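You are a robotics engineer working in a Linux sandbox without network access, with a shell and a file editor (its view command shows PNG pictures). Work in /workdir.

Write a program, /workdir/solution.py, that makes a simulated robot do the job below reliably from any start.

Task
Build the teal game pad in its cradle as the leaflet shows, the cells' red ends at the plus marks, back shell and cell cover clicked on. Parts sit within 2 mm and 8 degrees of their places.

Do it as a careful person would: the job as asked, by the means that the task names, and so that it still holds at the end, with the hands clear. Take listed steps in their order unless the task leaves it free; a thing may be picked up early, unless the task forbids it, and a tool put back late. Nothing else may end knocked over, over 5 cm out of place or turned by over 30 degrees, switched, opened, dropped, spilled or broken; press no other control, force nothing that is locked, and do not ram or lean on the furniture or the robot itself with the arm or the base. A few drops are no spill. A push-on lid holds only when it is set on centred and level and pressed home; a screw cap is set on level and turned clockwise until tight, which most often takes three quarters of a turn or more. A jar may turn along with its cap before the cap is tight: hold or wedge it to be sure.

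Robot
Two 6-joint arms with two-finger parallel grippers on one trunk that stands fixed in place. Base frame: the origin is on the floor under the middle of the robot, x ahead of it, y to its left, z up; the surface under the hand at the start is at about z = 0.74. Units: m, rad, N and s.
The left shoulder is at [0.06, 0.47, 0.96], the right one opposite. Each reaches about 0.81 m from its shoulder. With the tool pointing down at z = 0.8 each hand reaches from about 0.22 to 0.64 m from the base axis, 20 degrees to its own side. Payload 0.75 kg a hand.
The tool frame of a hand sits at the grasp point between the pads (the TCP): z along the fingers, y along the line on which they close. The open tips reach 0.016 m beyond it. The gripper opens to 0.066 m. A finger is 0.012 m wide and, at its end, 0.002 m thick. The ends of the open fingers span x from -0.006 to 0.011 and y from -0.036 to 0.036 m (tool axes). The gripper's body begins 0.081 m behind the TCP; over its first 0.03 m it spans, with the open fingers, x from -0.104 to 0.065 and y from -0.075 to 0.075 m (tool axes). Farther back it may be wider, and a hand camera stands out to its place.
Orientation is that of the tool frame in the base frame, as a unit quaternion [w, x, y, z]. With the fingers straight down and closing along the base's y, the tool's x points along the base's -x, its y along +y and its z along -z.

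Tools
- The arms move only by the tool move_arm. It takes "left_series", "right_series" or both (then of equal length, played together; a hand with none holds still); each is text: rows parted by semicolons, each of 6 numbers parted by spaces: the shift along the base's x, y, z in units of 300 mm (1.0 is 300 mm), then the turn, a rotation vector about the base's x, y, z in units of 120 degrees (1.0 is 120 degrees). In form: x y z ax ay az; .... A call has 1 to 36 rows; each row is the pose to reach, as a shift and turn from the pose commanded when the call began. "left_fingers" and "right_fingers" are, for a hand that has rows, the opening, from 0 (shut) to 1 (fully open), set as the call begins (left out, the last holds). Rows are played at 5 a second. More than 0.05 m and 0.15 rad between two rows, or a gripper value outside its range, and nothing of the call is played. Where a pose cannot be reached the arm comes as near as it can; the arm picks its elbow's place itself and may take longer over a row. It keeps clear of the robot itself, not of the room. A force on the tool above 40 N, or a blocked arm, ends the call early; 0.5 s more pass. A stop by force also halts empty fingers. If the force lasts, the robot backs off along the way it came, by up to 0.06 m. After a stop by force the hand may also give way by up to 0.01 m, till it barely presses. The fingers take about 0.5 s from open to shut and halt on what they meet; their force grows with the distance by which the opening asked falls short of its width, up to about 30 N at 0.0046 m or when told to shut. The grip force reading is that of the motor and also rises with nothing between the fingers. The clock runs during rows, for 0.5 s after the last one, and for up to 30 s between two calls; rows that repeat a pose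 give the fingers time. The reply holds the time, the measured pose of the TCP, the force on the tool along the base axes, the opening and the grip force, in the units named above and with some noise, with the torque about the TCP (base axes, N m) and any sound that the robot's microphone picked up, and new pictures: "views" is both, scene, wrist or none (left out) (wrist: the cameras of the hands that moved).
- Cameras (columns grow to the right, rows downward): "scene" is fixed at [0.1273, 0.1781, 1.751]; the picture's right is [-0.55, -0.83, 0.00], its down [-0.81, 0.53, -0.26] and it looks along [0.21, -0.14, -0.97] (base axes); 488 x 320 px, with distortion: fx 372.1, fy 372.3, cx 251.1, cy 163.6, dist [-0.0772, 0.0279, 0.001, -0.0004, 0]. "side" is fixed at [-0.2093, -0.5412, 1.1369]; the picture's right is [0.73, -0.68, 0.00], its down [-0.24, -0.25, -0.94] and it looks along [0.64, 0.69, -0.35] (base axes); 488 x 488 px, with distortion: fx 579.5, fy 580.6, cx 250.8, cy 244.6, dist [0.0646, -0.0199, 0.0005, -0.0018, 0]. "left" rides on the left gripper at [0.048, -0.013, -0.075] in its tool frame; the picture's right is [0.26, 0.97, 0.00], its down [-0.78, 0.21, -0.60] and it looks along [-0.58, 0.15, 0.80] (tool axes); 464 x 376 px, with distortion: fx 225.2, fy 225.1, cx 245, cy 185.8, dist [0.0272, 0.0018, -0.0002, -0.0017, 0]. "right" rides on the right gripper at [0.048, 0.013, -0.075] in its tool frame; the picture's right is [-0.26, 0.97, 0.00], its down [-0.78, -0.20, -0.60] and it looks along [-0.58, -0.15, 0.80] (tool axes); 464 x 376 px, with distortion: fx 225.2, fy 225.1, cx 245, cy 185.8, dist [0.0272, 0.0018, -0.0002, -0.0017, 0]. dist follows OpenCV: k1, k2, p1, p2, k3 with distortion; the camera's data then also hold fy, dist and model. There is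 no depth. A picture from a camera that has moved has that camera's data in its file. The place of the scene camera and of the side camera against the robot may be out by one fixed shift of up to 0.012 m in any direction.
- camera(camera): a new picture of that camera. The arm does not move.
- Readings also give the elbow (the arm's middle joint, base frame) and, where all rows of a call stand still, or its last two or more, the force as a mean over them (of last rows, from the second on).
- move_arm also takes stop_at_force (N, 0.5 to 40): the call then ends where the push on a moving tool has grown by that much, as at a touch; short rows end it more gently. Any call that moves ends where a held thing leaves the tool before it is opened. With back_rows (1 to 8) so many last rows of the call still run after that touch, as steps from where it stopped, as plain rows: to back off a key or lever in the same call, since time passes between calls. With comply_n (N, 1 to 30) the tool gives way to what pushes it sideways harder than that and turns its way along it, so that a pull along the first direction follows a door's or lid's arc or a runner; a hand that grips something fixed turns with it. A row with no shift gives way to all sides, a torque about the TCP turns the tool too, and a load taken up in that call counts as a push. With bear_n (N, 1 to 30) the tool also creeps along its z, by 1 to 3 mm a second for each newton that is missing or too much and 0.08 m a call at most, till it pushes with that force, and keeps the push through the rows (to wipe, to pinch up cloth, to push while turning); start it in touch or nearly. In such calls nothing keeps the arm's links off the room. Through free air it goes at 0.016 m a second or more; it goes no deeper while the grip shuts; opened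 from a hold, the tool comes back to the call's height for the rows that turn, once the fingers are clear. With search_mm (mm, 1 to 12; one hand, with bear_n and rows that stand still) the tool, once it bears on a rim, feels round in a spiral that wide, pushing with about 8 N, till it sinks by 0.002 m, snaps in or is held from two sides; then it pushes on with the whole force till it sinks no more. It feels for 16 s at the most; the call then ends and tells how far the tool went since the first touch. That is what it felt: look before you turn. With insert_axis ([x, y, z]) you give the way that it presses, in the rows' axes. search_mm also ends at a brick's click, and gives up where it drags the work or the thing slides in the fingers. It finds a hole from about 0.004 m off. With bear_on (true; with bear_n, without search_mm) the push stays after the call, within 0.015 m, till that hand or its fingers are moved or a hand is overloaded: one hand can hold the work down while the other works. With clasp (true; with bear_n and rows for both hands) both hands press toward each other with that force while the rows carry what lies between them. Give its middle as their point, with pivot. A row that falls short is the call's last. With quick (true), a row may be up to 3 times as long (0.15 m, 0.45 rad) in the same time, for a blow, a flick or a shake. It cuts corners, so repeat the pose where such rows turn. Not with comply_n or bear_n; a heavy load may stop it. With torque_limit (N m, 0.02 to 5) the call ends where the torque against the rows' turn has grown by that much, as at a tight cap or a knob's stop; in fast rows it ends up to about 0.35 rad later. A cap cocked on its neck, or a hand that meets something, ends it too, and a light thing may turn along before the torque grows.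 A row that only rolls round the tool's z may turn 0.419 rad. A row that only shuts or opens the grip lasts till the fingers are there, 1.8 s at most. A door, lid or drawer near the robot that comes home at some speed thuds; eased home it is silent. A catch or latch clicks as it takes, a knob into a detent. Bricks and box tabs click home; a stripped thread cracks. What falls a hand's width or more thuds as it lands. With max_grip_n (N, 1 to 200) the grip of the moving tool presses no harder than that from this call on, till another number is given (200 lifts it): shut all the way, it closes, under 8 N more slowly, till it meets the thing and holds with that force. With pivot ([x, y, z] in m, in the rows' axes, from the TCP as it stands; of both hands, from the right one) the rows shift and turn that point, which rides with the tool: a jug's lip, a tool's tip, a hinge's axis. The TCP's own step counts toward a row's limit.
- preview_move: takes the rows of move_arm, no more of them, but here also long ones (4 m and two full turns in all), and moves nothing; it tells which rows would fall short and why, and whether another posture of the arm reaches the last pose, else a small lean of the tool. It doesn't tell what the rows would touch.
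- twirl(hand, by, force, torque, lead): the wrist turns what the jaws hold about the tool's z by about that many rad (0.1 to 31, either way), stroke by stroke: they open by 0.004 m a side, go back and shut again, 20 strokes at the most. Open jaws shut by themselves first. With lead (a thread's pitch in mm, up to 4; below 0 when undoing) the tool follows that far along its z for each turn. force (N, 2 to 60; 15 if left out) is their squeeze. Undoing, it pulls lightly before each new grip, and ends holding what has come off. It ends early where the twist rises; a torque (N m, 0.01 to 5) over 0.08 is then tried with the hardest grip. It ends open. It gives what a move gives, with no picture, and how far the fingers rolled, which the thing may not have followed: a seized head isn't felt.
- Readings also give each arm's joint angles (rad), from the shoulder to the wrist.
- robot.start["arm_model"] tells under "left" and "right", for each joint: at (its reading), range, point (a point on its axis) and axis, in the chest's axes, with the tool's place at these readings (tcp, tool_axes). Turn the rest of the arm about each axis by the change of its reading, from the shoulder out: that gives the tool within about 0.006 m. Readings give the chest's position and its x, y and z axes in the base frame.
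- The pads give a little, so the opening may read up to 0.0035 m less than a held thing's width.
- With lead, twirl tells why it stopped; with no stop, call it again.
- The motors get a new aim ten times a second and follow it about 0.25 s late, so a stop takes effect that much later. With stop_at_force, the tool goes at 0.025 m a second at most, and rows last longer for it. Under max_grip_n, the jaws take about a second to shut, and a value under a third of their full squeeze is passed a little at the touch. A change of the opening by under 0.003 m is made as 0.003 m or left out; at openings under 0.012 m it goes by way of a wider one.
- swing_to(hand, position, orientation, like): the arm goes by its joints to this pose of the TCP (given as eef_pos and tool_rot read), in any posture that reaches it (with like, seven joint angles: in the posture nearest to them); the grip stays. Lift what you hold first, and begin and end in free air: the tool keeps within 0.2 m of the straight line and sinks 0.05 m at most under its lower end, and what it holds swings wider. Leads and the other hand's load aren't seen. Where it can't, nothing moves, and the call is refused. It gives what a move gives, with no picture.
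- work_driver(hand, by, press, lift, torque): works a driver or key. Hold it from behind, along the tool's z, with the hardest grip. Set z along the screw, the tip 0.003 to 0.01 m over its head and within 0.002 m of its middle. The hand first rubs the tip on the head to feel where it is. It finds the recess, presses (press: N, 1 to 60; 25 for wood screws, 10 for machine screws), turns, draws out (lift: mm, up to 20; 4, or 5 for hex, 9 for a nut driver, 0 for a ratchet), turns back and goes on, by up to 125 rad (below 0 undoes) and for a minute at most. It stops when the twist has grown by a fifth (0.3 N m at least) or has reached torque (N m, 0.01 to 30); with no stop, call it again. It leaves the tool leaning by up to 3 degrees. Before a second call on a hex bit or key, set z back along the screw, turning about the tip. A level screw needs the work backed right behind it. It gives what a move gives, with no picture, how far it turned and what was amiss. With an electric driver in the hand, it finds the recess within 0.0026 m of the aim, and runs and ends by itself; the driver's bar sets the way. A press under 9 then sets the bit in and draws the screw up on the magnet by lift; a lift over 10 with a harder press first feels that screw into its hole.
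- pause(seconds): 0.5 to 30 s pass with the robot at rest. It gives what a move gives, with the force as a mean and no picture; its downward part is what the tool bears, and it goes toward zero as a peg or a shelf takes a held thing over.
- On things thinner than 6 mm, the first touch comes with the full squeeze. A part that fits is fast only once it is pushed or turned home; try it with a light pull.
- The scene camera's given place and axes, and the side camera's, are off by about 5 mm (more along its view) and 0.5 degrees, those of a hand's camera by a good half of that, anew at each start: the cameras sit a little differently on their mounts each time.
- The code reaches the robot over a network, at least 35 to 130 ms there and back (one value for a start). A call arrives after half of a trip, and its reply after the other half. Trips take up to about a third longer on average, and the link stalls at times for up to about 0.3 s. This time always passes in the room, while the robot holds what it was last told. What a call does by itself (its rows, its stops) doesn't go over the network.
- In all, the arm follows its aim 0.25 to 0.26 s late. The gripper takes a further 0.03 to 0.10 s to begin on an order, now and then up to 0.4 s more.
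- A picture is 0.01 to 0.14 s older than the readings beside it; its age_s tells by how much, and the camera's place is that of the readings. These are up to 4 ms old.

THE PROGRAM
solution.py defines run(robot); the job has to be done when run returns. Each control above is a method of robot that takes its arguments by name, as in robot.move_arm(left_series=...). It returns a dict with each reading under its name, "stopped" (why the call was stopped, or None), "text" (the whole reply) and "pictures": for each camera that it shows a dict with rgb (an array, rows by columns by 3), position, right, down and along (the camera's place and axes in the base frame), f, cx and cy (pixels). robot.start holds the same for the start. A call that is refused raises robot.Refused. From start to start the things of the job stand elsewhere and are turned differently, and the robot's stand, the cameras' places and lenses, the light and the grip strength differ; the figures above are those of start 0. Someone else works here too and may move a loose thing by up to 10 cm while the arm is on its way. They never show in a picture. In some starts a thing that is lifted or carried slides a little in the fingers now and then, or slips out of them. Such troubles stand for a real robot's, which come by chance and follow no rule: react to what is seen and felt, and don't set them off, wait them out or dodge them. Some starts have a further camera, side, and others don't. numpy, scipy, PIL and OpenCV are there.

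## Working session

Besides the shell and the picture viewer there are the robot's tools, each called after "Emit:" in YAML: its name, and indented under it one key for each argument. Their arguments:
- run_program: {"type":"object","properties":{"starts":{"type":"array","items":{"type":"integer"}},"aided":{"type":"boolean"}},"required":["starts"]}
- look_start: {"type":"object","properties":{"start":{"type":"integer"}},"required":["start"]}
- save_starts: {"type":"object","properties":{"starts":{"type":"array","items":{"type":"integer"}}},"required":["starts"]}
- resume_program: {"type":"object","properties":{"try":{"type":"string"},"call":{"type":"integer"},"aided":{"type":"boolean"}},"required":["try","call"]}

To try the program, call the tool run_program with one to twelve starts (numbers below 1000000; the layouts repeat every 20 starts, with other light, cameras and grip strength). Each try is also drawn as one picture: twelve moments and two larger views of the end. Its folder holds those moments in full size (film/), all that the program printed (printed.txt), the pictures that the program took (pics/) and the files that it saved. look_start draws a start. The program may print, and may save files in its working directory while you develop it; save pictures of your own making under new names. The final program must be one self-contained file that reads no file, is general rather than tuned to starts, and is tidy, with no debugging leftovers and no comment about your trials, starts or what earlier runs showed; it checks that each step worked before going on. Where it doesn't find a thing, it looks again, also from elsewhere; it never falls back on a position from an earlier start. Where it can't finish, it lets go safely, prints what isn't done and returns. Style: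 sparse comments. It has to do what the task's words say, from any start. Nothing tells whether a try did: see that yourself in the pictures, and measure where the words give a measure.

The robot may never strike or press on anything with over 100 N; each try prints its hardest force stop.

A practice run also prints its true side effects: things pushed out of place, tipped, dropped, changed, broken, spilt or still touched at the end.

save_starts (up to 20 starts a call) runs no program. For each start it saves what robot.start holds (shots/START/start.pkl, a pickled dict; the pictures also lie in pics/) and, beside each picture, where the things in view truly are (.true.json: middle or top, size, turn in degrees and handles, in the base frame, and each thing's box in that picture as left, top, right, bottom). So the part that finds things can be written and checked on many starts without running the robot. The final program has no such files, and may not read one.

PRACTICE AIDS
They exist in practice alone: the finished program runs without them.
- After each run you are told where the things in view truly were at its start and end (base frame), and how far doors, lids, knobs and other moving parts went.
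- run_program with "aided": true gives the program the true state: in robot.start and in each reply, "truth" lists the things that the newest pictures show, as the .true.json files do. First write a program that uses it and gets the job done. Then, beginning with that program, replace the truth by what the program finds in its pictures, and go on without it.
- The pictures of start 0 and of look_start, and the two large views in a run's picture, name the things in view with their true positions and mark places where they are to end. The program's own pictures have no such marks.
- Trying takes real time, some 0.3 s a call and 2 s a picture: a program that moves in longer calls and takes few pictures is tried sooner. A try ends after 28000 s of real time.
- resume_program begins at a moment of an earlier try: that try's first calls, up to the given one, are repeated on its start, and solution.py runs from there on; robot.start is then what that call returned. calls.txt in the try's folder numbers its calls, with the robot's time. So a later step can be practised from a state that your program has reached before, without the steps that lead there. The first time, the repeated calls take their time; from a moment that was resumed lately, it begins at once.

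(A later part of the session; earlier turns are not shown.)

```bash
cd /workdir && ls && wc -l src/*.py dev/*.py
```

```text
build.sh
det.sh
dev
mont.py
pics
rank.sh
runs
shots
solution.py
src
src_021
src_022
start0
tmp
tr.sh
up.py
   226 src/a_geometry.py
   245 src/b_arm.py
   217 src/c_vision.py
    87 src/d_fingers.py
   185 src/e_parts.py
    46 src/f_calibration.py
   161 src/g_planning.py
   269 src/h_search.py
   535 src/i_job.py
    44 dev/cal9.py
    27 dev/col.py
    18 dev/colplot.py
    12 dev/crop.py
     7 dev/crops.py
     8 dev/data.py
    17 dev/det.py
    30 dev/e1.py
    19 dev/e2.py
    27 dev/e3.py
    60 dev/e4.py
    49 dev/e5.py
    11 dev/ed.py
   104 dev/eng.py
    51 dev/fingerfit.py
    13 dev/held.py
    34 dev/kin.py
    89 dev/lib0.py
    41 dev/logs.py
    16 dev/mkref.py
    43 dev/models.py
    23 dev/ortho.py
    21 dev/plot.py
    14 dev/rank.py
    61 dev/rec.py
    19 dev/sets.py
    47 dev/shellfit.py
    22 dev/show.py
    11 dev/sp.py
    20 dev/sum.py
    35 dev/sv.py
    16 dev/t1.py
     5 dev/t10.py
     9 dev/t11.py
    32 dev/t12.py
    46 dev/t13.py
     3 dev/t14.py
    24 dev/t15.py
     7 dev/t16.py
    29 dev/t17.py
    18 dev/t18.py
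    11 dev/t19.py
    15 dev/t2.py
    27 dev/t20.py
    15 dev/t21.py
     9 dev/t22.py
     7 dev/t23.py
     9 dev/t24.py
    15 dev/t25.py
    14 dev/t26.py
     6 dev/t27.py
    16 dev/t28.py
    10 dev/t29.py
     6 dev/t3.py
    12 dev/t30.py
    26 dev/t31.py
     9 dev/t32.py
     9 dev/t33.py
     3 dev/t34.py
    11 dev/t35.py
    12 dev/t36.py
     7 dev/t37.py
    11 dev/t38.py
     4 dev/t39.py
     8 dev/t4.py
    18 dev/t40.py
    26 dev/t41.py
    15 dev/t42.py
    20 dev/t43.py
    15 dev/t44.py
    15 dev/t45.py
    10 dev/t46.py
    12 dev/t47.py
    14 dev/t48.py
    12 dev/t49.py
    17 dev/t5.py
    16 dev/t50.py
    27 dev/t51.py
    13 dev/t52.py
    11 dev/t53.py
    15 dev/t54.py
    36 dev/t55.py
    12 dev/t56.py
    16 dev/t57.py
    13 dev/t58.py
    11 dev/t59.py
    36 dev/t6.py
    21 dev/t60.py
    14 dev/t61.py
    21 dev/t62.py
    19 dev/t63.py
     9 dev/t64.py
     3 dev/t65.py
    18 dev/t66.py
    16 dev/t67.py
    14 dev/t7.py
    18 dev/t8.py
    33 dev/t9.py
    13 dev/v8.py
   132 dev/x1.py
    36 dev/x2.py
    16 dev/x3.py
    38 dev/x4.py
    43 dev/x5.py
    28 dev/x6.py
  4297 total
```

```bash
cd /workdir && cat src/i_job.py
```

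```text
# ---------------------------------------------------------------- the job

SHELL_FLOOR = TABLE + 14.6
EMPTY = 0.8
OVERVIEW = ((270, 330, -15), (420, 330, -10), (540, 330, 5), (520, 130, 10), (420, 90, -10), (270, 90, -15))
SHELL_VIEWS = ((50, 10, 0, 210), (165, 10, 15, 180), (100, 0, -20, 160), (-20, -15, -15, 160), (-85, 0, 20, 170), (-160, 20, 0, 160))
CHECK_VIEWS = ((180, 27), (0, 38), (90, 36), (-90, 36))
SURVEY = ((150, 270), (0, 270), (-150, 270), (-150, 130), (-150, 0), (150, 130), (150, 0),
          (170, -140), (170, -280), (110, -390), (0, -270), (-20, -400), (-150, -400), (-150, -270), (-150, -140), (0, -140))


def slanted(azimuth, slant):
    return spin(Z * np.radians(azimuth)) @ spin(-Y * np.radians(slant)) @ -Z


def landmark(find):
    kind, T = find.thing.kind, settled(find.thing)
    return T, looseness(kind, T, 30, 0.5, 0.2, 10), [seen for seen in find.sightings if seen.support > 0.45]


def repose(views):
    for view in views:
        view.pose = view.arm.tool_at(view.q) @ view.arm.mount


class Job:
    def __init__(self, robot):
        self.robot = robot
        self.arms = [Arm(robot, side) for side in ('left', 'right')]
        self.busy = self.front = self.mat = self.bare = self.grasp = self.width = None
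        self.things, self.last_seen = [], {}

    # ------------------------------------------------------------ looking

    def use(self, arm):
        if self.busy not in (None, arm):
            self.busy.travel(self.busy.home)
        self.busy = arm

    def view_from(self, arm, T):
        self.use(arm)
        arm.travel(T, look=True, opening=FULL_GAP)
        return arm.picture

    def view_of(self, target, distance=160, ray=slanted(0, 12)):
        options = [(*viewpoint(arm, target, distance, ray), arm) for arm in self.arms]
        _, T, arm = min(options, key=lambda option: option[0] + 0.7 * (option[2] is not self.busy))
        return self.view_from(arm, T)

    def survey(self):
        """Calibrates the arms and cameras on the front shell and on the parts that it finds."""
        for arm in self.arms:
            arm.swing(arm.joints_for(arm.home))
        views = []
        for arm in self.arms[::-1]:
            own = [self.view_from(arm, aimed((x, -arm.sign * y, 925), 0, lean)) for x, y, lean in OVERVIEW]
            arm.mount = measure_mount(own, arm.nominal_mount)
            for view in own:
                mask_fingers(view, arm.mount, view.gap)
            views += own
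        repose(views)
        self.set_mat(views)
        shell = self.find_shell(views)
        for x, y in SURVEY:
            views.append(self.view_of(np.r_[self.mat + (x, y), TABLE], 190))
        balance(views, self.mat)
        self.things = [self.front, Thing(CRADLE, self.front.pose, local=np.eye(4))]
        marks = find_parts(views, self.mat, self.things, [[SQUARE, CELL, CROSS, MOTOR, KEYS['pink'], KEYS['purple']]])
        self.move_shell(calibrate(self.arms, [shell] + [landmark(find) for find in marks if find.score > 0.45])[0])
        trace('calib2', self.front.pose[:3, 3], heading(self.front.pose), [a.errors * 1000 for a in self.arms])  # dev
        repose(views)
        self.set_mat(views)
        groups = [[BACK], [BOARD, SQUARE, COVER], [NARROW, CELL, CROSS], [SHOULDER, MOTOR, MENU, *KEYS.values()]]
        for find in find_parts(views, self.mat, self.things, groups):
            find.thing.sure = find.score > 0.46
            self.things.append(find.thing)
        dump(what='survey', mat=self.mat, front=self.front.pose, things=[(t.kind.name, t.pose) for t in self.things], arms=[(a.mount, a.errors) for a in self.arms])  # dev

    def set_mat(self, views):
        balance(views, self.arms[0].mat)
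        self.mat, self.bare = find_mat(views)
        for arm in self.arms:
            arm.mat = self.mat

    def find_shell(self, views):
        """Looks at the front shell from all round with both hands and returns it as a landmark."""
        area = np.linalg.norm(BENCH - self.mat, axis=2) < 65
        spots = likely_spots(views, FRONT, [lifted(np.eye(4), SHELL_FLOOR - TABLE)], area, 1)
        if not spots:
            raise Setback('the front shell is not on the mat')
        T = expected = turned(Z, -90, spots[0][0][:3, 3])
        trace('mat', self.mat, 'shell', T[:3, 3])  # dev
        prior, seen = doubt(30, 0.5, 0.1, 5), []
        for arm in self.arms:
            outward = np.degrees(np.arctan2(*(T[:3, 3] - arm.shoulder)[1::-1]))
            for roll, lean, side, distance in SHELL_VIEWS * 2:
                count = sum(s.picture.arm is arm for s in seen)
                if count == len(SHELL_VIEWS):
                    break
                ray = spin(Z * np.radians(outward)) @ spin(X * np.radians(side)) @ slanted(0, lean + 15)
                view = self.view_from(arm, viewpoint(arm, T[:3, 3], distance, ray, outward + roll)[1])
                views.append(view)
                guesses = [lifted(T, rise) @ turned(Z, yaw) for yaw in ((-9, -6, -3, 0, 3, 6, 9) if count < 3 else (0,))
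                           for rise in ((-10, 0, 10) if count < 1 else (0,))]
                start = max((sweep(view, FRONT.shape, U, 40 if count < 2 else 12) for U in guesses), key=lambda item: item[0])[1]
                sighting = fit(view, FRONT.shape, start, doubt(30, 30, 10, 10), (6, 4, 3, 2, 1.5, 1, 0.8, 0.8))
                trace('shell', arm.side, sighting.support, sighting.count)  # dev
                if sighting.support > 0.45 and sighting.count > 150:
                    seen.append(sighting)
                    T, = calibrate(self.arms, [(expected, prior, seen)])
            if count < 3:
                raise Setback('the front shell cannot be made out')
        repose(views)
        self.front = Thing(FRONT, T, local=np.eye(4))
        trace('calib', T[:3, 3], heading(T), [a.errors * 1000 for a in self.arms])  # dev
        return expected, prior, seen

    def move_shell(self, T):
        for thing in self.things:
            if thing.local is not None:
                thing.pose = T @ thing.local

    def sight(self, picture, thing, prior, radius=0.0, mean=None):
        others = screens(self.things, thing)
        start = sweep(picture, thing.kind.shape, thing.pose, radius, others)[1] if radius else thing.pose
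        seen = fit(picture, thing.kind.shape, start, prior, (3, 2, 1.5, 1, 0.8, 0.8), others, thing.pose if mean is None else mean)
        shown(seen, thing)  # dev
        return seen

    def watch_base(self, arm, kind, radius=0.0):
        base = next(thing for thing in self.things if thing.kind is kind and thing.local is not None)
        wide, mean = doubt(3, 2, 0.3, 1), levelled(base.pose)
        seen = self.sight(arm.picture, base, wide if radius else doubt(0.7, 0.5, 0.2, 0.3), radius, mean)
        if seen.support < 0.52:
            seen = max(seen, self.sight(arm.picture, base, wide, 7, mean), key=lambda other: other.support + 0.04 * (other is seen))
        trace('   base', seen.support, seen.count, difference(seen.pose, base.pose) * [1, 1, 1, 57, 57, 57])  # dev
        if seen.support > 0.35 and seen.count > 50:
            self.move_shell(seen.pose @ inverse(base.local))

    def watch_load(self, arm, loose=0.5):
        """Finds how the load sits between the fingers; tells whether that is still about as it was taken."""
        thing, axes, expected = arm.load, both(arm.tool[:3, :3]), arm.tool @ arm.hold
        if arm.gap < EMPTY:
            raise Setback(f'the {thing.kind.name} left the fingers')

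        def sight(turn, slack, twist, radius):
            thing.pose = arm.tool @ turned(Y, turn, TIP) @ pose(-TIP) @ arm.hold
            prior = axes @ np.diag(np.r_[slack, 0.5, slack, np.radians([0.6, twist, 0.6])] ** -2.0) @ axes.T
            ray = np.r_[unit(thing.middle - arm.picture.pose[:3, 3]), 0, 0, 0]
            prior += looseness(thing.kind, thing.pose, 99, 99, 99, 99) + 40 * (not radius) * np.outer(ray, ray)
            return self.sight(arm.picture, thing, prior, radius)

        def slide(hold, grasp):
            return np.linalg.norm(difference(inverse(hold) @ pose(TIP), grasp @ pose(TIP)).reshape(2, 3), axis=1)

        def worth(seen):
            return seen.evidence - slide(inverse(arm.tool) @ seen.pose, inverse(arm.hold)) @ (0.4, 9)

        seen = sight(0, loose, 1, 0)
        if seen.support < 0.45:
            wide = max(sight(0, 3, 1.5, 4), sight(0, 4, 1.5, 13), *(sight(turn, 4, 5, 13) for turn in (-12, 12, -25, 25)), key=worth)
            if worth(wide) > 1.15 * seen.evidence + 6 and wide.support > seen.support + 0.04:
                seen = wide
        trace('   held', seen.support, seen.count, axes.T @ difference(seen.pose, expected) * [1, 1, 1, 57, 57, 57])  # dev
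        thing.pose = seen.pose if seen.support > thing.kind.clarity else expected
        arm.hold = inverse(arm.tool) @ thing.pose
        return seen.support > 0.24 and arm.holds(self.width) and (slide(arm.hold, self.grasp) < (3.5, 0.15)).all()

    def read_turn(self, thing):
        """The cross key shows its turn only by the square post on its back."""
        moment = 0
        for azimuth in (0, 120, 240):
            view = self.view_of(thing.middle, 125, slanted(azimuth, 13))
            seen = self.sight(view, thing, looseness(CROSS, thing.pose, 8, 0.5, 0.5, 1), 10)
            if seen.support > CROSS.clarity:
                thing.pose = seen.pose
                moment += squareness(view, seen.pose @ pose(17.5 * Z))
        trace('   turn', np.degrees(np.angle(moment)) / 4, abs(moment))  # dev
        thing.pose = thing.pose @ turned(Z, np.degrees(np.angle(moment)) / 4)

    def forget(self, thing):
        self.things.remove(thing)
        self.last_seen[thing.kind] = thing.middle

    def seek(self, kind):
        """Looks for a part close to where it was last, then round about, then over the whole bench."""
        last, turn = self.last_seen.pop(kind, None), CHANCE.uniform(0, 360)
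        near = np.r_[self.mat if last is None else last[:2], TABLE]
        rounds = [(60, [(near, 150, slanted(turn + azimuth, 22)) for azimuth in (0, 120, 240)]),
                  (170, [(near + spin(Z * np.radians(turn + 60 * k)) @ X * 85, 170, slanted(turn, 12)) for k in range(6)]),
                  (999, [(np.r_[self.mat + at + CHANCE.uniform(-30, 30, 2), TABLE], 180, slanted(turn, 12)) for at in SURVEY])]
        rivals, views = (MENU, KEYS['white']) if kind in (MENU, KEYS['white']) else (kind,), []
        for radius, looks in rounds[2 * (last is None):]:
            views += [self.view_of(np.maximum(target, (TRUNK + 30, -999, 0)), *look) for target, *look in looks]
            balance(views, self.mat)
            area = search_area(self.mat, [thing for thing in self.things if thing.local is None])
            area *= np.linalg.norm(BENCH - near[:2], axis=2) < radius
            finds = [find for rival in rivals for anyhow in (False, True) for find in search(views, rival, self.things, area, anyhow)]
            finds = [find for find in assign(finds, self.things, needed) if find.thing.kind is kind]
            trace('seek', kind.name, radius, *[f'{f.score:.2f}@{f.thing.middle.round()} up{f.thing.pose[2, 2]:.2f}' for f in finds[:3]])  # dev
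            if finds and finds[0].score > {60: 0.42, 170: 0.45, 999: 0.3}[radius]:
                finds[0].thing.sure = radius < 999 or finds[0].score > 0.5
                self.things.append(finds[0].thing)
                return finds[0].thing
        raise Setback(f'no {kind.name} is to be seen')

    def free_spots(self, thing):
        """Spots of bare mat with room for the thing and the fingers, each nearest to a handy place."""
        taken = cv2.blur(self.bare, (5, 5)) < 0.35
        taken |= (abs(BENCH - self.mat) > MAT / 2).any(2)
        for other in self.things:
            if other is not thing:
                taken[bench_cells(carry(other.pose, other.kind.shape.skin[0]))] = True
        room = PITCH * cv2.distanceTransform((~taken).astype(np.uint8), cv2.DIST_L2, 5)
        spots = BENCH[room >= min(thing.kind.shape.radius + 18, 0.9 * room.max())]
        return [spots[np.linalg.norm(spots - handy, axis=1).argmin()] for handy in ((310, 0), (350, 150), (350, -150), (450, 260), (450, -260))]

    # ------------------------------------------------------------ handling

    def room(self, thing, tool, width):
        """The opening for which the fingers have room beside the thing."""
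        return width + Relief([other for other in self.things if other is not thing], thing.middle).stroke(tool, width)

    def pick(self, plan):
        arm, thing, kind = plan.arm, plan.thing, plan.thing.kind
        self.use(arm)
        known = thing.pose = plan.pick @ inverse(plan.grasp)
        thing.local = None
        prior = looseness(kind, known, 8, *((2, 3) if kind is BOARD else (0.5, 0.5)), 8)
        top = carry(known, kind.shape.corners)[:, 2].max() - carry(plan.pick, TIP)[2]

        def look(radius):
            seen = self.sight(arm.picture, thing, prior, radius, known)
            trace('   see', seen.support, seen.count, difference(seen.pose, thing.pose) * [1, 1, 1, 57, 57, 57])  # dev
            if seen.support > kind.clarity and seen.count > 25:
                thing.pose = seen.pose
            elif radius > 2:
                self.forget(thing)
                raise Setback(f'the {kind.name} is not where it was')
            return both(arm.tool[:3, :3]).T @ difference(thing.pose @ plan.grasp, arm.tool)

        opening = self.room(thing, plan.pick, plan.width)
        arm.travel(lifted(plan.pick, top + 28), look=True, opening=opening + 3, max_grip_n=kind.squeeze)
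        look(10)
        if (np.linalg.norm(difference(thing.pose, known).reshape(2, 3), axis=1) > (7, 0.17)).any():
            return False
        for attempt in range(4):
            if attempt:
                arm.go(lifted(arm.tool, top + 14), 3, look=True)
                look(2)
            for height in (top + 8, top + 2.5, 0):
                arm.go(lifted(thing.pose @ plan.grasp, height), 4 if height > top + 5 else 1.5, free=height > 0, look=True, opening=opening)
                miss = look(2 * (height > top + 5))
            if (abs(miss[:3]) < np.array([1.2 + kind.shape.radius / 40, 2, 1.1]) * (1 + attempt / 4)).all():
                break
            trace('   miss', miss)  # dev
        arm.stay(6, opening=0)
        trace('   gap', arm.gap, plan.width, arm.reply[arm.side + '_grasp_force'], 'miss', miss * [1, 1, 1, 57, 57, 57])  # dev
        if not arm.holds(plan.width) or abs(miss[2]) > 3:
            self.forget(thing)
            self.let_go(arm, max(arm.gap + 6, opening))
            raise Setback(f'the grip on the {kind.name} failed')
        arm.load, arm.hold = thing, nudged(inverse(plan.grasp), miss * (1, 0, 1, 0, 1, 0))
        self.grasp, self.width = plan.grasp, plan.width
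        arm.go(lifted(arm.tool, 20), 6, look=True)
        self.watch_load(arm, 1)
        return True

    def let_go(self, arm, opening):
        arm.relax()
        arm.stay(4, opening=opening)
        arm.load = None
        arm.go(lifted(arm.tool, 30), 5, free=False, look=True)

    def put_down(self, arm, goal):
        thing = arm.load
        arm.travel(lifted(goal @ inverse(arm.hold), 15), look=True)
        self.watch_load(arm)
        arm.go(lifted(goal @ inverse(arm.hold), 5), 2.5)
        arm.go(lifted(goal @ inverse(arm.hold), -1), 1.5, rest=2, free=False)
        thing.pose = shifted(goal, (arm.tool @ arm.hold - goal)[:3, 3] * (1, 1, 0))
        self.let_go(arm, self.room(thing, arm.tool, max(self.width, arm.gap)))

    def set_aside(self, arm):
        kind = arm.load.kind
        rests = np.vstack([rest @ kind.symmetries[:1 if rest[2, 2] > 0.99 else None] for rest in kind.rests])
        goals = np.vstack([turned(Z, yaw, (*spot, TABLE)) @ rests for spot in self.free_spots(arm.load) for yaw in range(0, 360, 15)])
        tools = goals @ inverse(arm.hold)
        cost = np.minimum(strain(arm, tools) + strain(arm, lifted(tools, 65)), 99) + 10 * tools[:, 2, 2]
        cost += np.tile([kind.tumble(rest) / 12 for rest in rests], len(goals) // len(rests))
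        cost += 200 * (carry_all(tools, HAND_CORNERS)[..., 2].min(1) < TABLE - 2)
        self.put_down(arm, goals[cost.argmin()])

    def insert(self, arm, step, seat):
        """Steers the load into its seat by eye; where it lands on a rim, it is wiggled under a light push."""
        thing = arm.load
        outward = unit((carry(self.front.pose, seat[:3, 3]) - arm.shoulder) * (1, 1, 0))
        across, (along, far) = np.cross(Z, outward), self.front.pose[:3, :2].T
        on_wall = thing.kind is SHOULDER

        def tool(height, shift=None, turn=0.0):
            if shift is None:
                shift = (1.2 if height > 7.5 else -0.5) * far if on_wall else -0.3 * outward
            return nudged(self.front.pose @ seat, np.r_[Z * height + shift, Z * turn]) @ inverse(arm.hold)

        def look(radius=0.0, why=''):
            if not self.watch_load(arm) and radius:
                raise Setback(f'the {thing.kind.name} slid in the fingers')
            self.watch_base(arm, step.base, radius)
            error = difference(thing.pose, self.front.pose @ seat)
            axes = np.c_[along, far, Z] if on_wall else np.c_[outward, across, Z]  # dev
            trace('  ERR' if not why else ' ' + why, thing.kind.name, np.r_[error[:3] @ axes, error[3:] * 57], arm.force @ axes)  # dev
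            return error[2], np.linalg.norm(error[:2])

        def wiggle(height, count):
            """A shoulder key is drawn against the wall and along it; other parts sway about the seat."""
            phase = np.arange(1, 33) / 32
            swell = np.sin(np.pi * phase) ** 0.6
            if on_wall:
                sways = (np.outer((3 + count) * swell * np.sin(6 * np.pi * phase), along)
                         - np.outer((2.5 + 0.7 * count) * np.minimum(5 * phase, 1), far))
            else:
                sways = (np.outer((-1) ** count * (1 + 0.5 * count) * np.sin(2 * np.pi * phase), outward)
                         + np.outer((4 + count) * swell * np.sin(10 * np.pi * phase), across))
            twist = 0.07 * count if thing.kind is CROSS else min(0.05, 0.7 / thing.kind.shape.radius) * (thing.kind.turns != ROUND)
            turns = twist * (not on_wall) * swell * np.sin(7 * np.pi * phase)
            drops = (0.8 + 2.2 * phase) if on_wall else (1.8 + 1.7 * phase)
            tools = [tool(max(height - drop, step.slack - 2), *sway) for drop, *sway in zip(drops, sways, turns)]
            tools += [tool(max(height - drop, step.slack - 3), sways[-1] / 2) for drop in (3.8, 4.4)]
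            arm.follow(list(arm.joints_for(np.array(tools))), free=False, look=True)

        def sink():
            height, stalls, entered = step.stroke + 1.5, 0, step.stroke - 0.9 if step.fit == 'tight' else 0.45 * step.stroke
            for _ in range(8):
                aim = height - 4 if height > step.slack + 4.5 else step.slack - 1
                sway = stalls or on_wall and 7.5 < height < 11
                if sway:
                    wiggle(height, max(stalls, 1))
                else:
                    arm.go(tool(aim), 1, rest=2, free=False, look=True)
                before, (height, aside) = height, look(0, 'WIGGLE' if sway else 'LAND')
                stalls = 0 if height < (before - 1.2 if sway else aim + 1.4) else stalls + 1
                enough = entered if stalls or step.fit == 'tight' else step.slack + 1.2
                if height < enough or stalls > (0 if step.fit == 'snap' or on_wall and height > 11 else 2) or aside > 3.8:
                    break
            for newtons in (15, 23, 31) if step.fit == 'tight' and height < step.stroke - 0.3 and aside < 1.8 else ():
                arm.go(tool(max(height - 4, -1)), 1, free=False)
                arm.push(newtons, look=True)
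                height, aside = look(0, 'PUSH')
                if not 1.2 < height < entered:
                    break
            return aside < 3 and (step.fit == 'snap' or height < max(entered, 0.6 * step.stroke))

        if thing.kind is BACK:
            arm.travel(tool(30, -50 * X), look=True)
            look(5)
        arm.travel(tool(step.stroke + 22), look=True)
        look(0 if thing.kind is BACK else 5)
        for attempt in range(5):
            if attempt:
                arm.relax()
                arm.go(lifted(arm.tool, 8), 2, free=False)
                arm.go(tool(step.stroke + 14), 3, look=True)
                look(3)
            for height in (9, 5, 1.5):
                arm.go(tool(step.stroke + height), 4 if height > 5 else 1.5, look=True)
                look()
            if sink():
                return
        raise Setback(f'the {thing.kind.name} does not go in')

    def press(self, thing, newtons, whim):
        """Presses straight down on the middle of a part with the fingertips."""
        kind, anyhow = thing.kind, range(0, 360, 15)
        top = np.r_[thing.middle[:2], carry(thing.pose, kind.shape.corners)[:, 2].max() + 2.5]
        yaws, opening = {BACK: ((90, 270), FULL_GAP), CELL: ((0, 180), 4), COVER: (anyhow, 28), SQUARE: (anyhow, 16),
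                         NARROW: ((90, 270), 16), SHOULDER: ((90, 270), 4)}.get(kind, (anyhow, 3))
        tools = np.array([aimed(top, heading(self.front.pose) + yaw, lean) @ turned(X, side) @ pose(-TIP)
                          for yaw in yaws for lean in range(-40, 41, 4) for side in ((-20, -10, 0, 10, 20) if opening < 5 else (0,))])
        costs = np.array([strain(arm, lifted(tools, -20)) + strain(arm, lifted(tools, 40)) + 30 * tools[:, 2, 2] + (arm is not self.busy) for arm in self.arms])
        which, k = np.unravel_index((costs + whim * CHANCE.random(costs.shape)).argmin(), costs.shape)
        arm, local = self.arms[which], inverse(self.front.pose) @ tools[k]
        dip = top[2] - carry(tools[k], on_fingers(finger_section(TIP[2]), opening))[..., 2].min()
        self.use(arm)
        arm.travel(lifted(tools[k], dip + 25), look=True, opening=opening)
        self.watch_base(arm, {CELL: BOARD, BACK: BACK, COVER: BACK}.get(kind, FRONT), 4)
        for height in (10, 4, -1.5):
            arm.go(lifted(self.front.pose @ local, height + dip * (kind is not CELL)), 1.5 + height / 4 * (height > 0), free=height > 0)
        trace(' PRESS', kind.name, arm.side, angle(tools[k][:3, 2], -Z), dip)  # dev
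        with contextlib.suppress(Setback):
            arm.push(newtons)
        arm.travel(lifted(tools[k], dip + 30), look=True)

    def inspect(self, thing, step, seat):
        """Measures a part against its base from several sides; tells how far it is off its seat, in units of what may pass."""
        kind, cameras = thing.kind, {}
        limits = np.r_[1.6, 1.6, 1.5, np.radians([11 if kind is SHOULDER else 6, 6, 6])]
        thing.pose, thing.local, thing.sure = self.front.pose @ seat, seat, False
        for count in range(len(CHECK_VIEWS) + 1):
            view = self.view_of(thing.middle, 125, slanted(*CHECK_VIEWS[count - 1])) if count else self.busy.picture
            self.watch_base(view.arm, step.base, 4)
            cameras[view] = inverse(self.front.pose) @ view.pose
            if count not in (2, 4):
                continue
            for view, camera in cameras.items():
                view.pose = self.front.pose @ camera
            balance(list(cameras), self.mat)
            find = max((examine(list(cameras), kind, lifted(thing.pose, rise * step.stroke), screens(self.things, thing), 3, 5)
                        for rise in (0, 0.5, 1)), key=lambda find: find.score)
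            error = both(self.front.pose[:3, :3]).T @ difference(*(T @ pose(kind.shape.middle) for T in (find.thing.pose, thing.pose)))
            trace(' CHECK', kind.name, find.score, error * [1, 1, 1, 57, 57, 57], [round(float(s.support), 2) for s in find.sightings])  # dev
            dump(what='check', kind=kind.name, error=error, score=find.score, cameras=list(cameras.values()))  # dev
            if find.score > 0.45 and (np.delete(abs(error / limits), [2] * (step.fit == 'snap')) < 0.75).all():
                break
        if find.score < 0.3:
            self.forget(thing)
            raise Setback(f'the {kind.name} is not in its seat')
        thing.pose, thing.local, thing.sure = find.thing.pose, inverse(self.front.pose) @ find.thing.pose, True
        return error / limits

    def secure(self, thing, step, seat, snaps):
        """Checks the part in its seat, and presses it home where it lies true but high, or has not clicked."""
        for attempt in itertools.count():
            if step.fit == 'snap' and self.snaps > snaps:
                break
            error = self.inspect(thing, step, seat)
            if (abs(error) < 1).all() and (step.fit != 'snap' or attempt == 3):
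                break
            entered = 1.5 * error[2] < step.stroke + {'loose': -1, 'tight': 0, 'snap': 2.5}[step.fit]
            if attempt == (1 if step.fit == 'loose' else 3) or thing.kind is BOARD or not entered or abs(np.delete(error, 2)).max() > 1.4:
                raise Setback(f'the {thing.kind.name} does not sit right')
            self.press(thing, 11 if step.fit == 'loose' else 35, 3 * attempt)
        thing.step, thing.local = step, seat
        self.move_shell(self.front.pose)

    @property
    def snaps(self):
        return sum(arm.snaps for arm in self.arms)

    def place(self, plan, step):
        arm, thing, snaps = plan.arm, plan.thing, self.snaps
        goal = lifted(inverse(self.front.pose) @ plan.put @ inverse(plan.grasp), -step.slack)
        self.insert(arm, step, goal)
        self.let_go(arm, self.room(thing, arm.tool, plan.width))
        self.secure(thing, step, step.nearest_seat(goal), snaps)

    def advance(self, step, tries):
        """Takes a part one leg nearer to its seat."""
        loose = [thing for thing in self.things if thing.kind is step.kind and not thing.step]
        if not loose or step.kind in self.last_seen:
            thing = self.seek(step.kind)
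            seat = step.nearest_seat(inverse(self.front.pose) @ thing.pose)
            if (abs(difference(self.front.pose @ seat, thing.pose)) < (3, 3, step.stroke + 3, 0.3, 0.3, 0.3)).all():
                self.secure(thing, step, seat, self.snaps)
            return
        loose = [thing for thing in loose if (abs(carry(inverse(self.front.pose), thing.middle)) < (95, 45, 99)).all()] or loose
        if step.kind is CROSS and loose[0].sure and loose[0].pose[2, 2] > 0.9:
            self.read_turn(loose[0])
        plan = min((plan_transfer(self.arms, self.things, thing, step.goals(self.front.pose), lambda: self.free_spots(thing), 3 + tries, 0.5 * tries)
                    for thing in loose), key=lambda plan: plan.cost + 3 * (not plan.thing.sure))
        trace('STEP', step.kind.name, plan.arm.side, plan.cost, 'seat' if plan.seats else 'relay', 'lean', angle(plan.pick[:3, 2], -Z), angle(plan.put[:3, 2], -Z), plan.thing.middle, 'width', plan.width, plan.thing.sure, 'at', carry(plan.grasp, TIP))  # dev
        if not plan.thing.sure:
            self.forget(plan.thing)
        elif not np.isfinite(plan.cost):
            self.forget(plan.thing)
            raise Setback(f'the {step.kind.name} cannot be reached')
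        elif not self.pick(plan):
            return
        elif plan.seats:
            self.place(plan, step)
        else:
            fallen = step.kind.tumble(plan.pick @ inverse(plan.grasp)) > FALLEN
            self.put_down(plan.arm, plan.put @ inverse(plan.grasp))
            if fallen:
                self.forget(plan.thing)

    def recover(self):
        """Leaves the working hand empty, with its load put down or noted as lost."""
        arm = self.busy
        arm.stay(6)
        if arm.gap > EMPTY:
            self.set_aside(arm)
        else:
            arm.load.pose = arm.tool @ arm.hold
            self.forget(arm.load)
            self.let_go(arm, self.width + 4)

    def open_steps(self):
        return [step for step in STEPS if not any(thing.step is step for thing in self.things)]

    def build(self):
        tries, setbacks = dict.fromkeys(STEPS, 0), dict.fromkeys(STEPS, 0)
        while self.open_steps() and tries[step := self.open_steps()[0]] < 15:
            checkpoint(self)  # dev
            try:
                if self.busy.load:
                    self.recover()
                self.advance(step, setbacks[step])
            except (Setback, self.robot.Refused) as setback:
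                print(f'{step.kind.name}: {setback}')
                trace('SETBACK', setback)  # dev
                setbacks[step] += 1
                if setbacks[step] > 3: break  # dev
            tries[step] += 1

    def finish(self):
        """Lets go and takes the hands clear."""
        for arm in sorted(self.arms, key=lambda arm: arm is not self.busy):
            for _ in range(3):
                with contextlib.suppress(Setback, self.robot.Refused):
                    if arm.load:
                        self.recover()
                    arm.travel(arm.home)
                    break


def run(robot):
    robot = Recorder(robot)  # dev
    job = Job(robot)
    if restore(job): job.survey = lambda: 0  # dev
    skip_steps()  # dev
    for _ in range(3):
        try:
            job.survey()
        except (Setback, robot.Refused) as setback:
            print(f'survey: {setback}')
        else:
            job.build()
            break
    job.finish()
    left = [step.kind.name for step in job.open_steps()]
    print('Not done: ' + ', '.join(left) if left else 'The game pad is built.')
    print('real', round(time.time() - _T0), 'cpu', round(time.process_time()), 'sim', job.busy.reply['clock'])  # dev
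```

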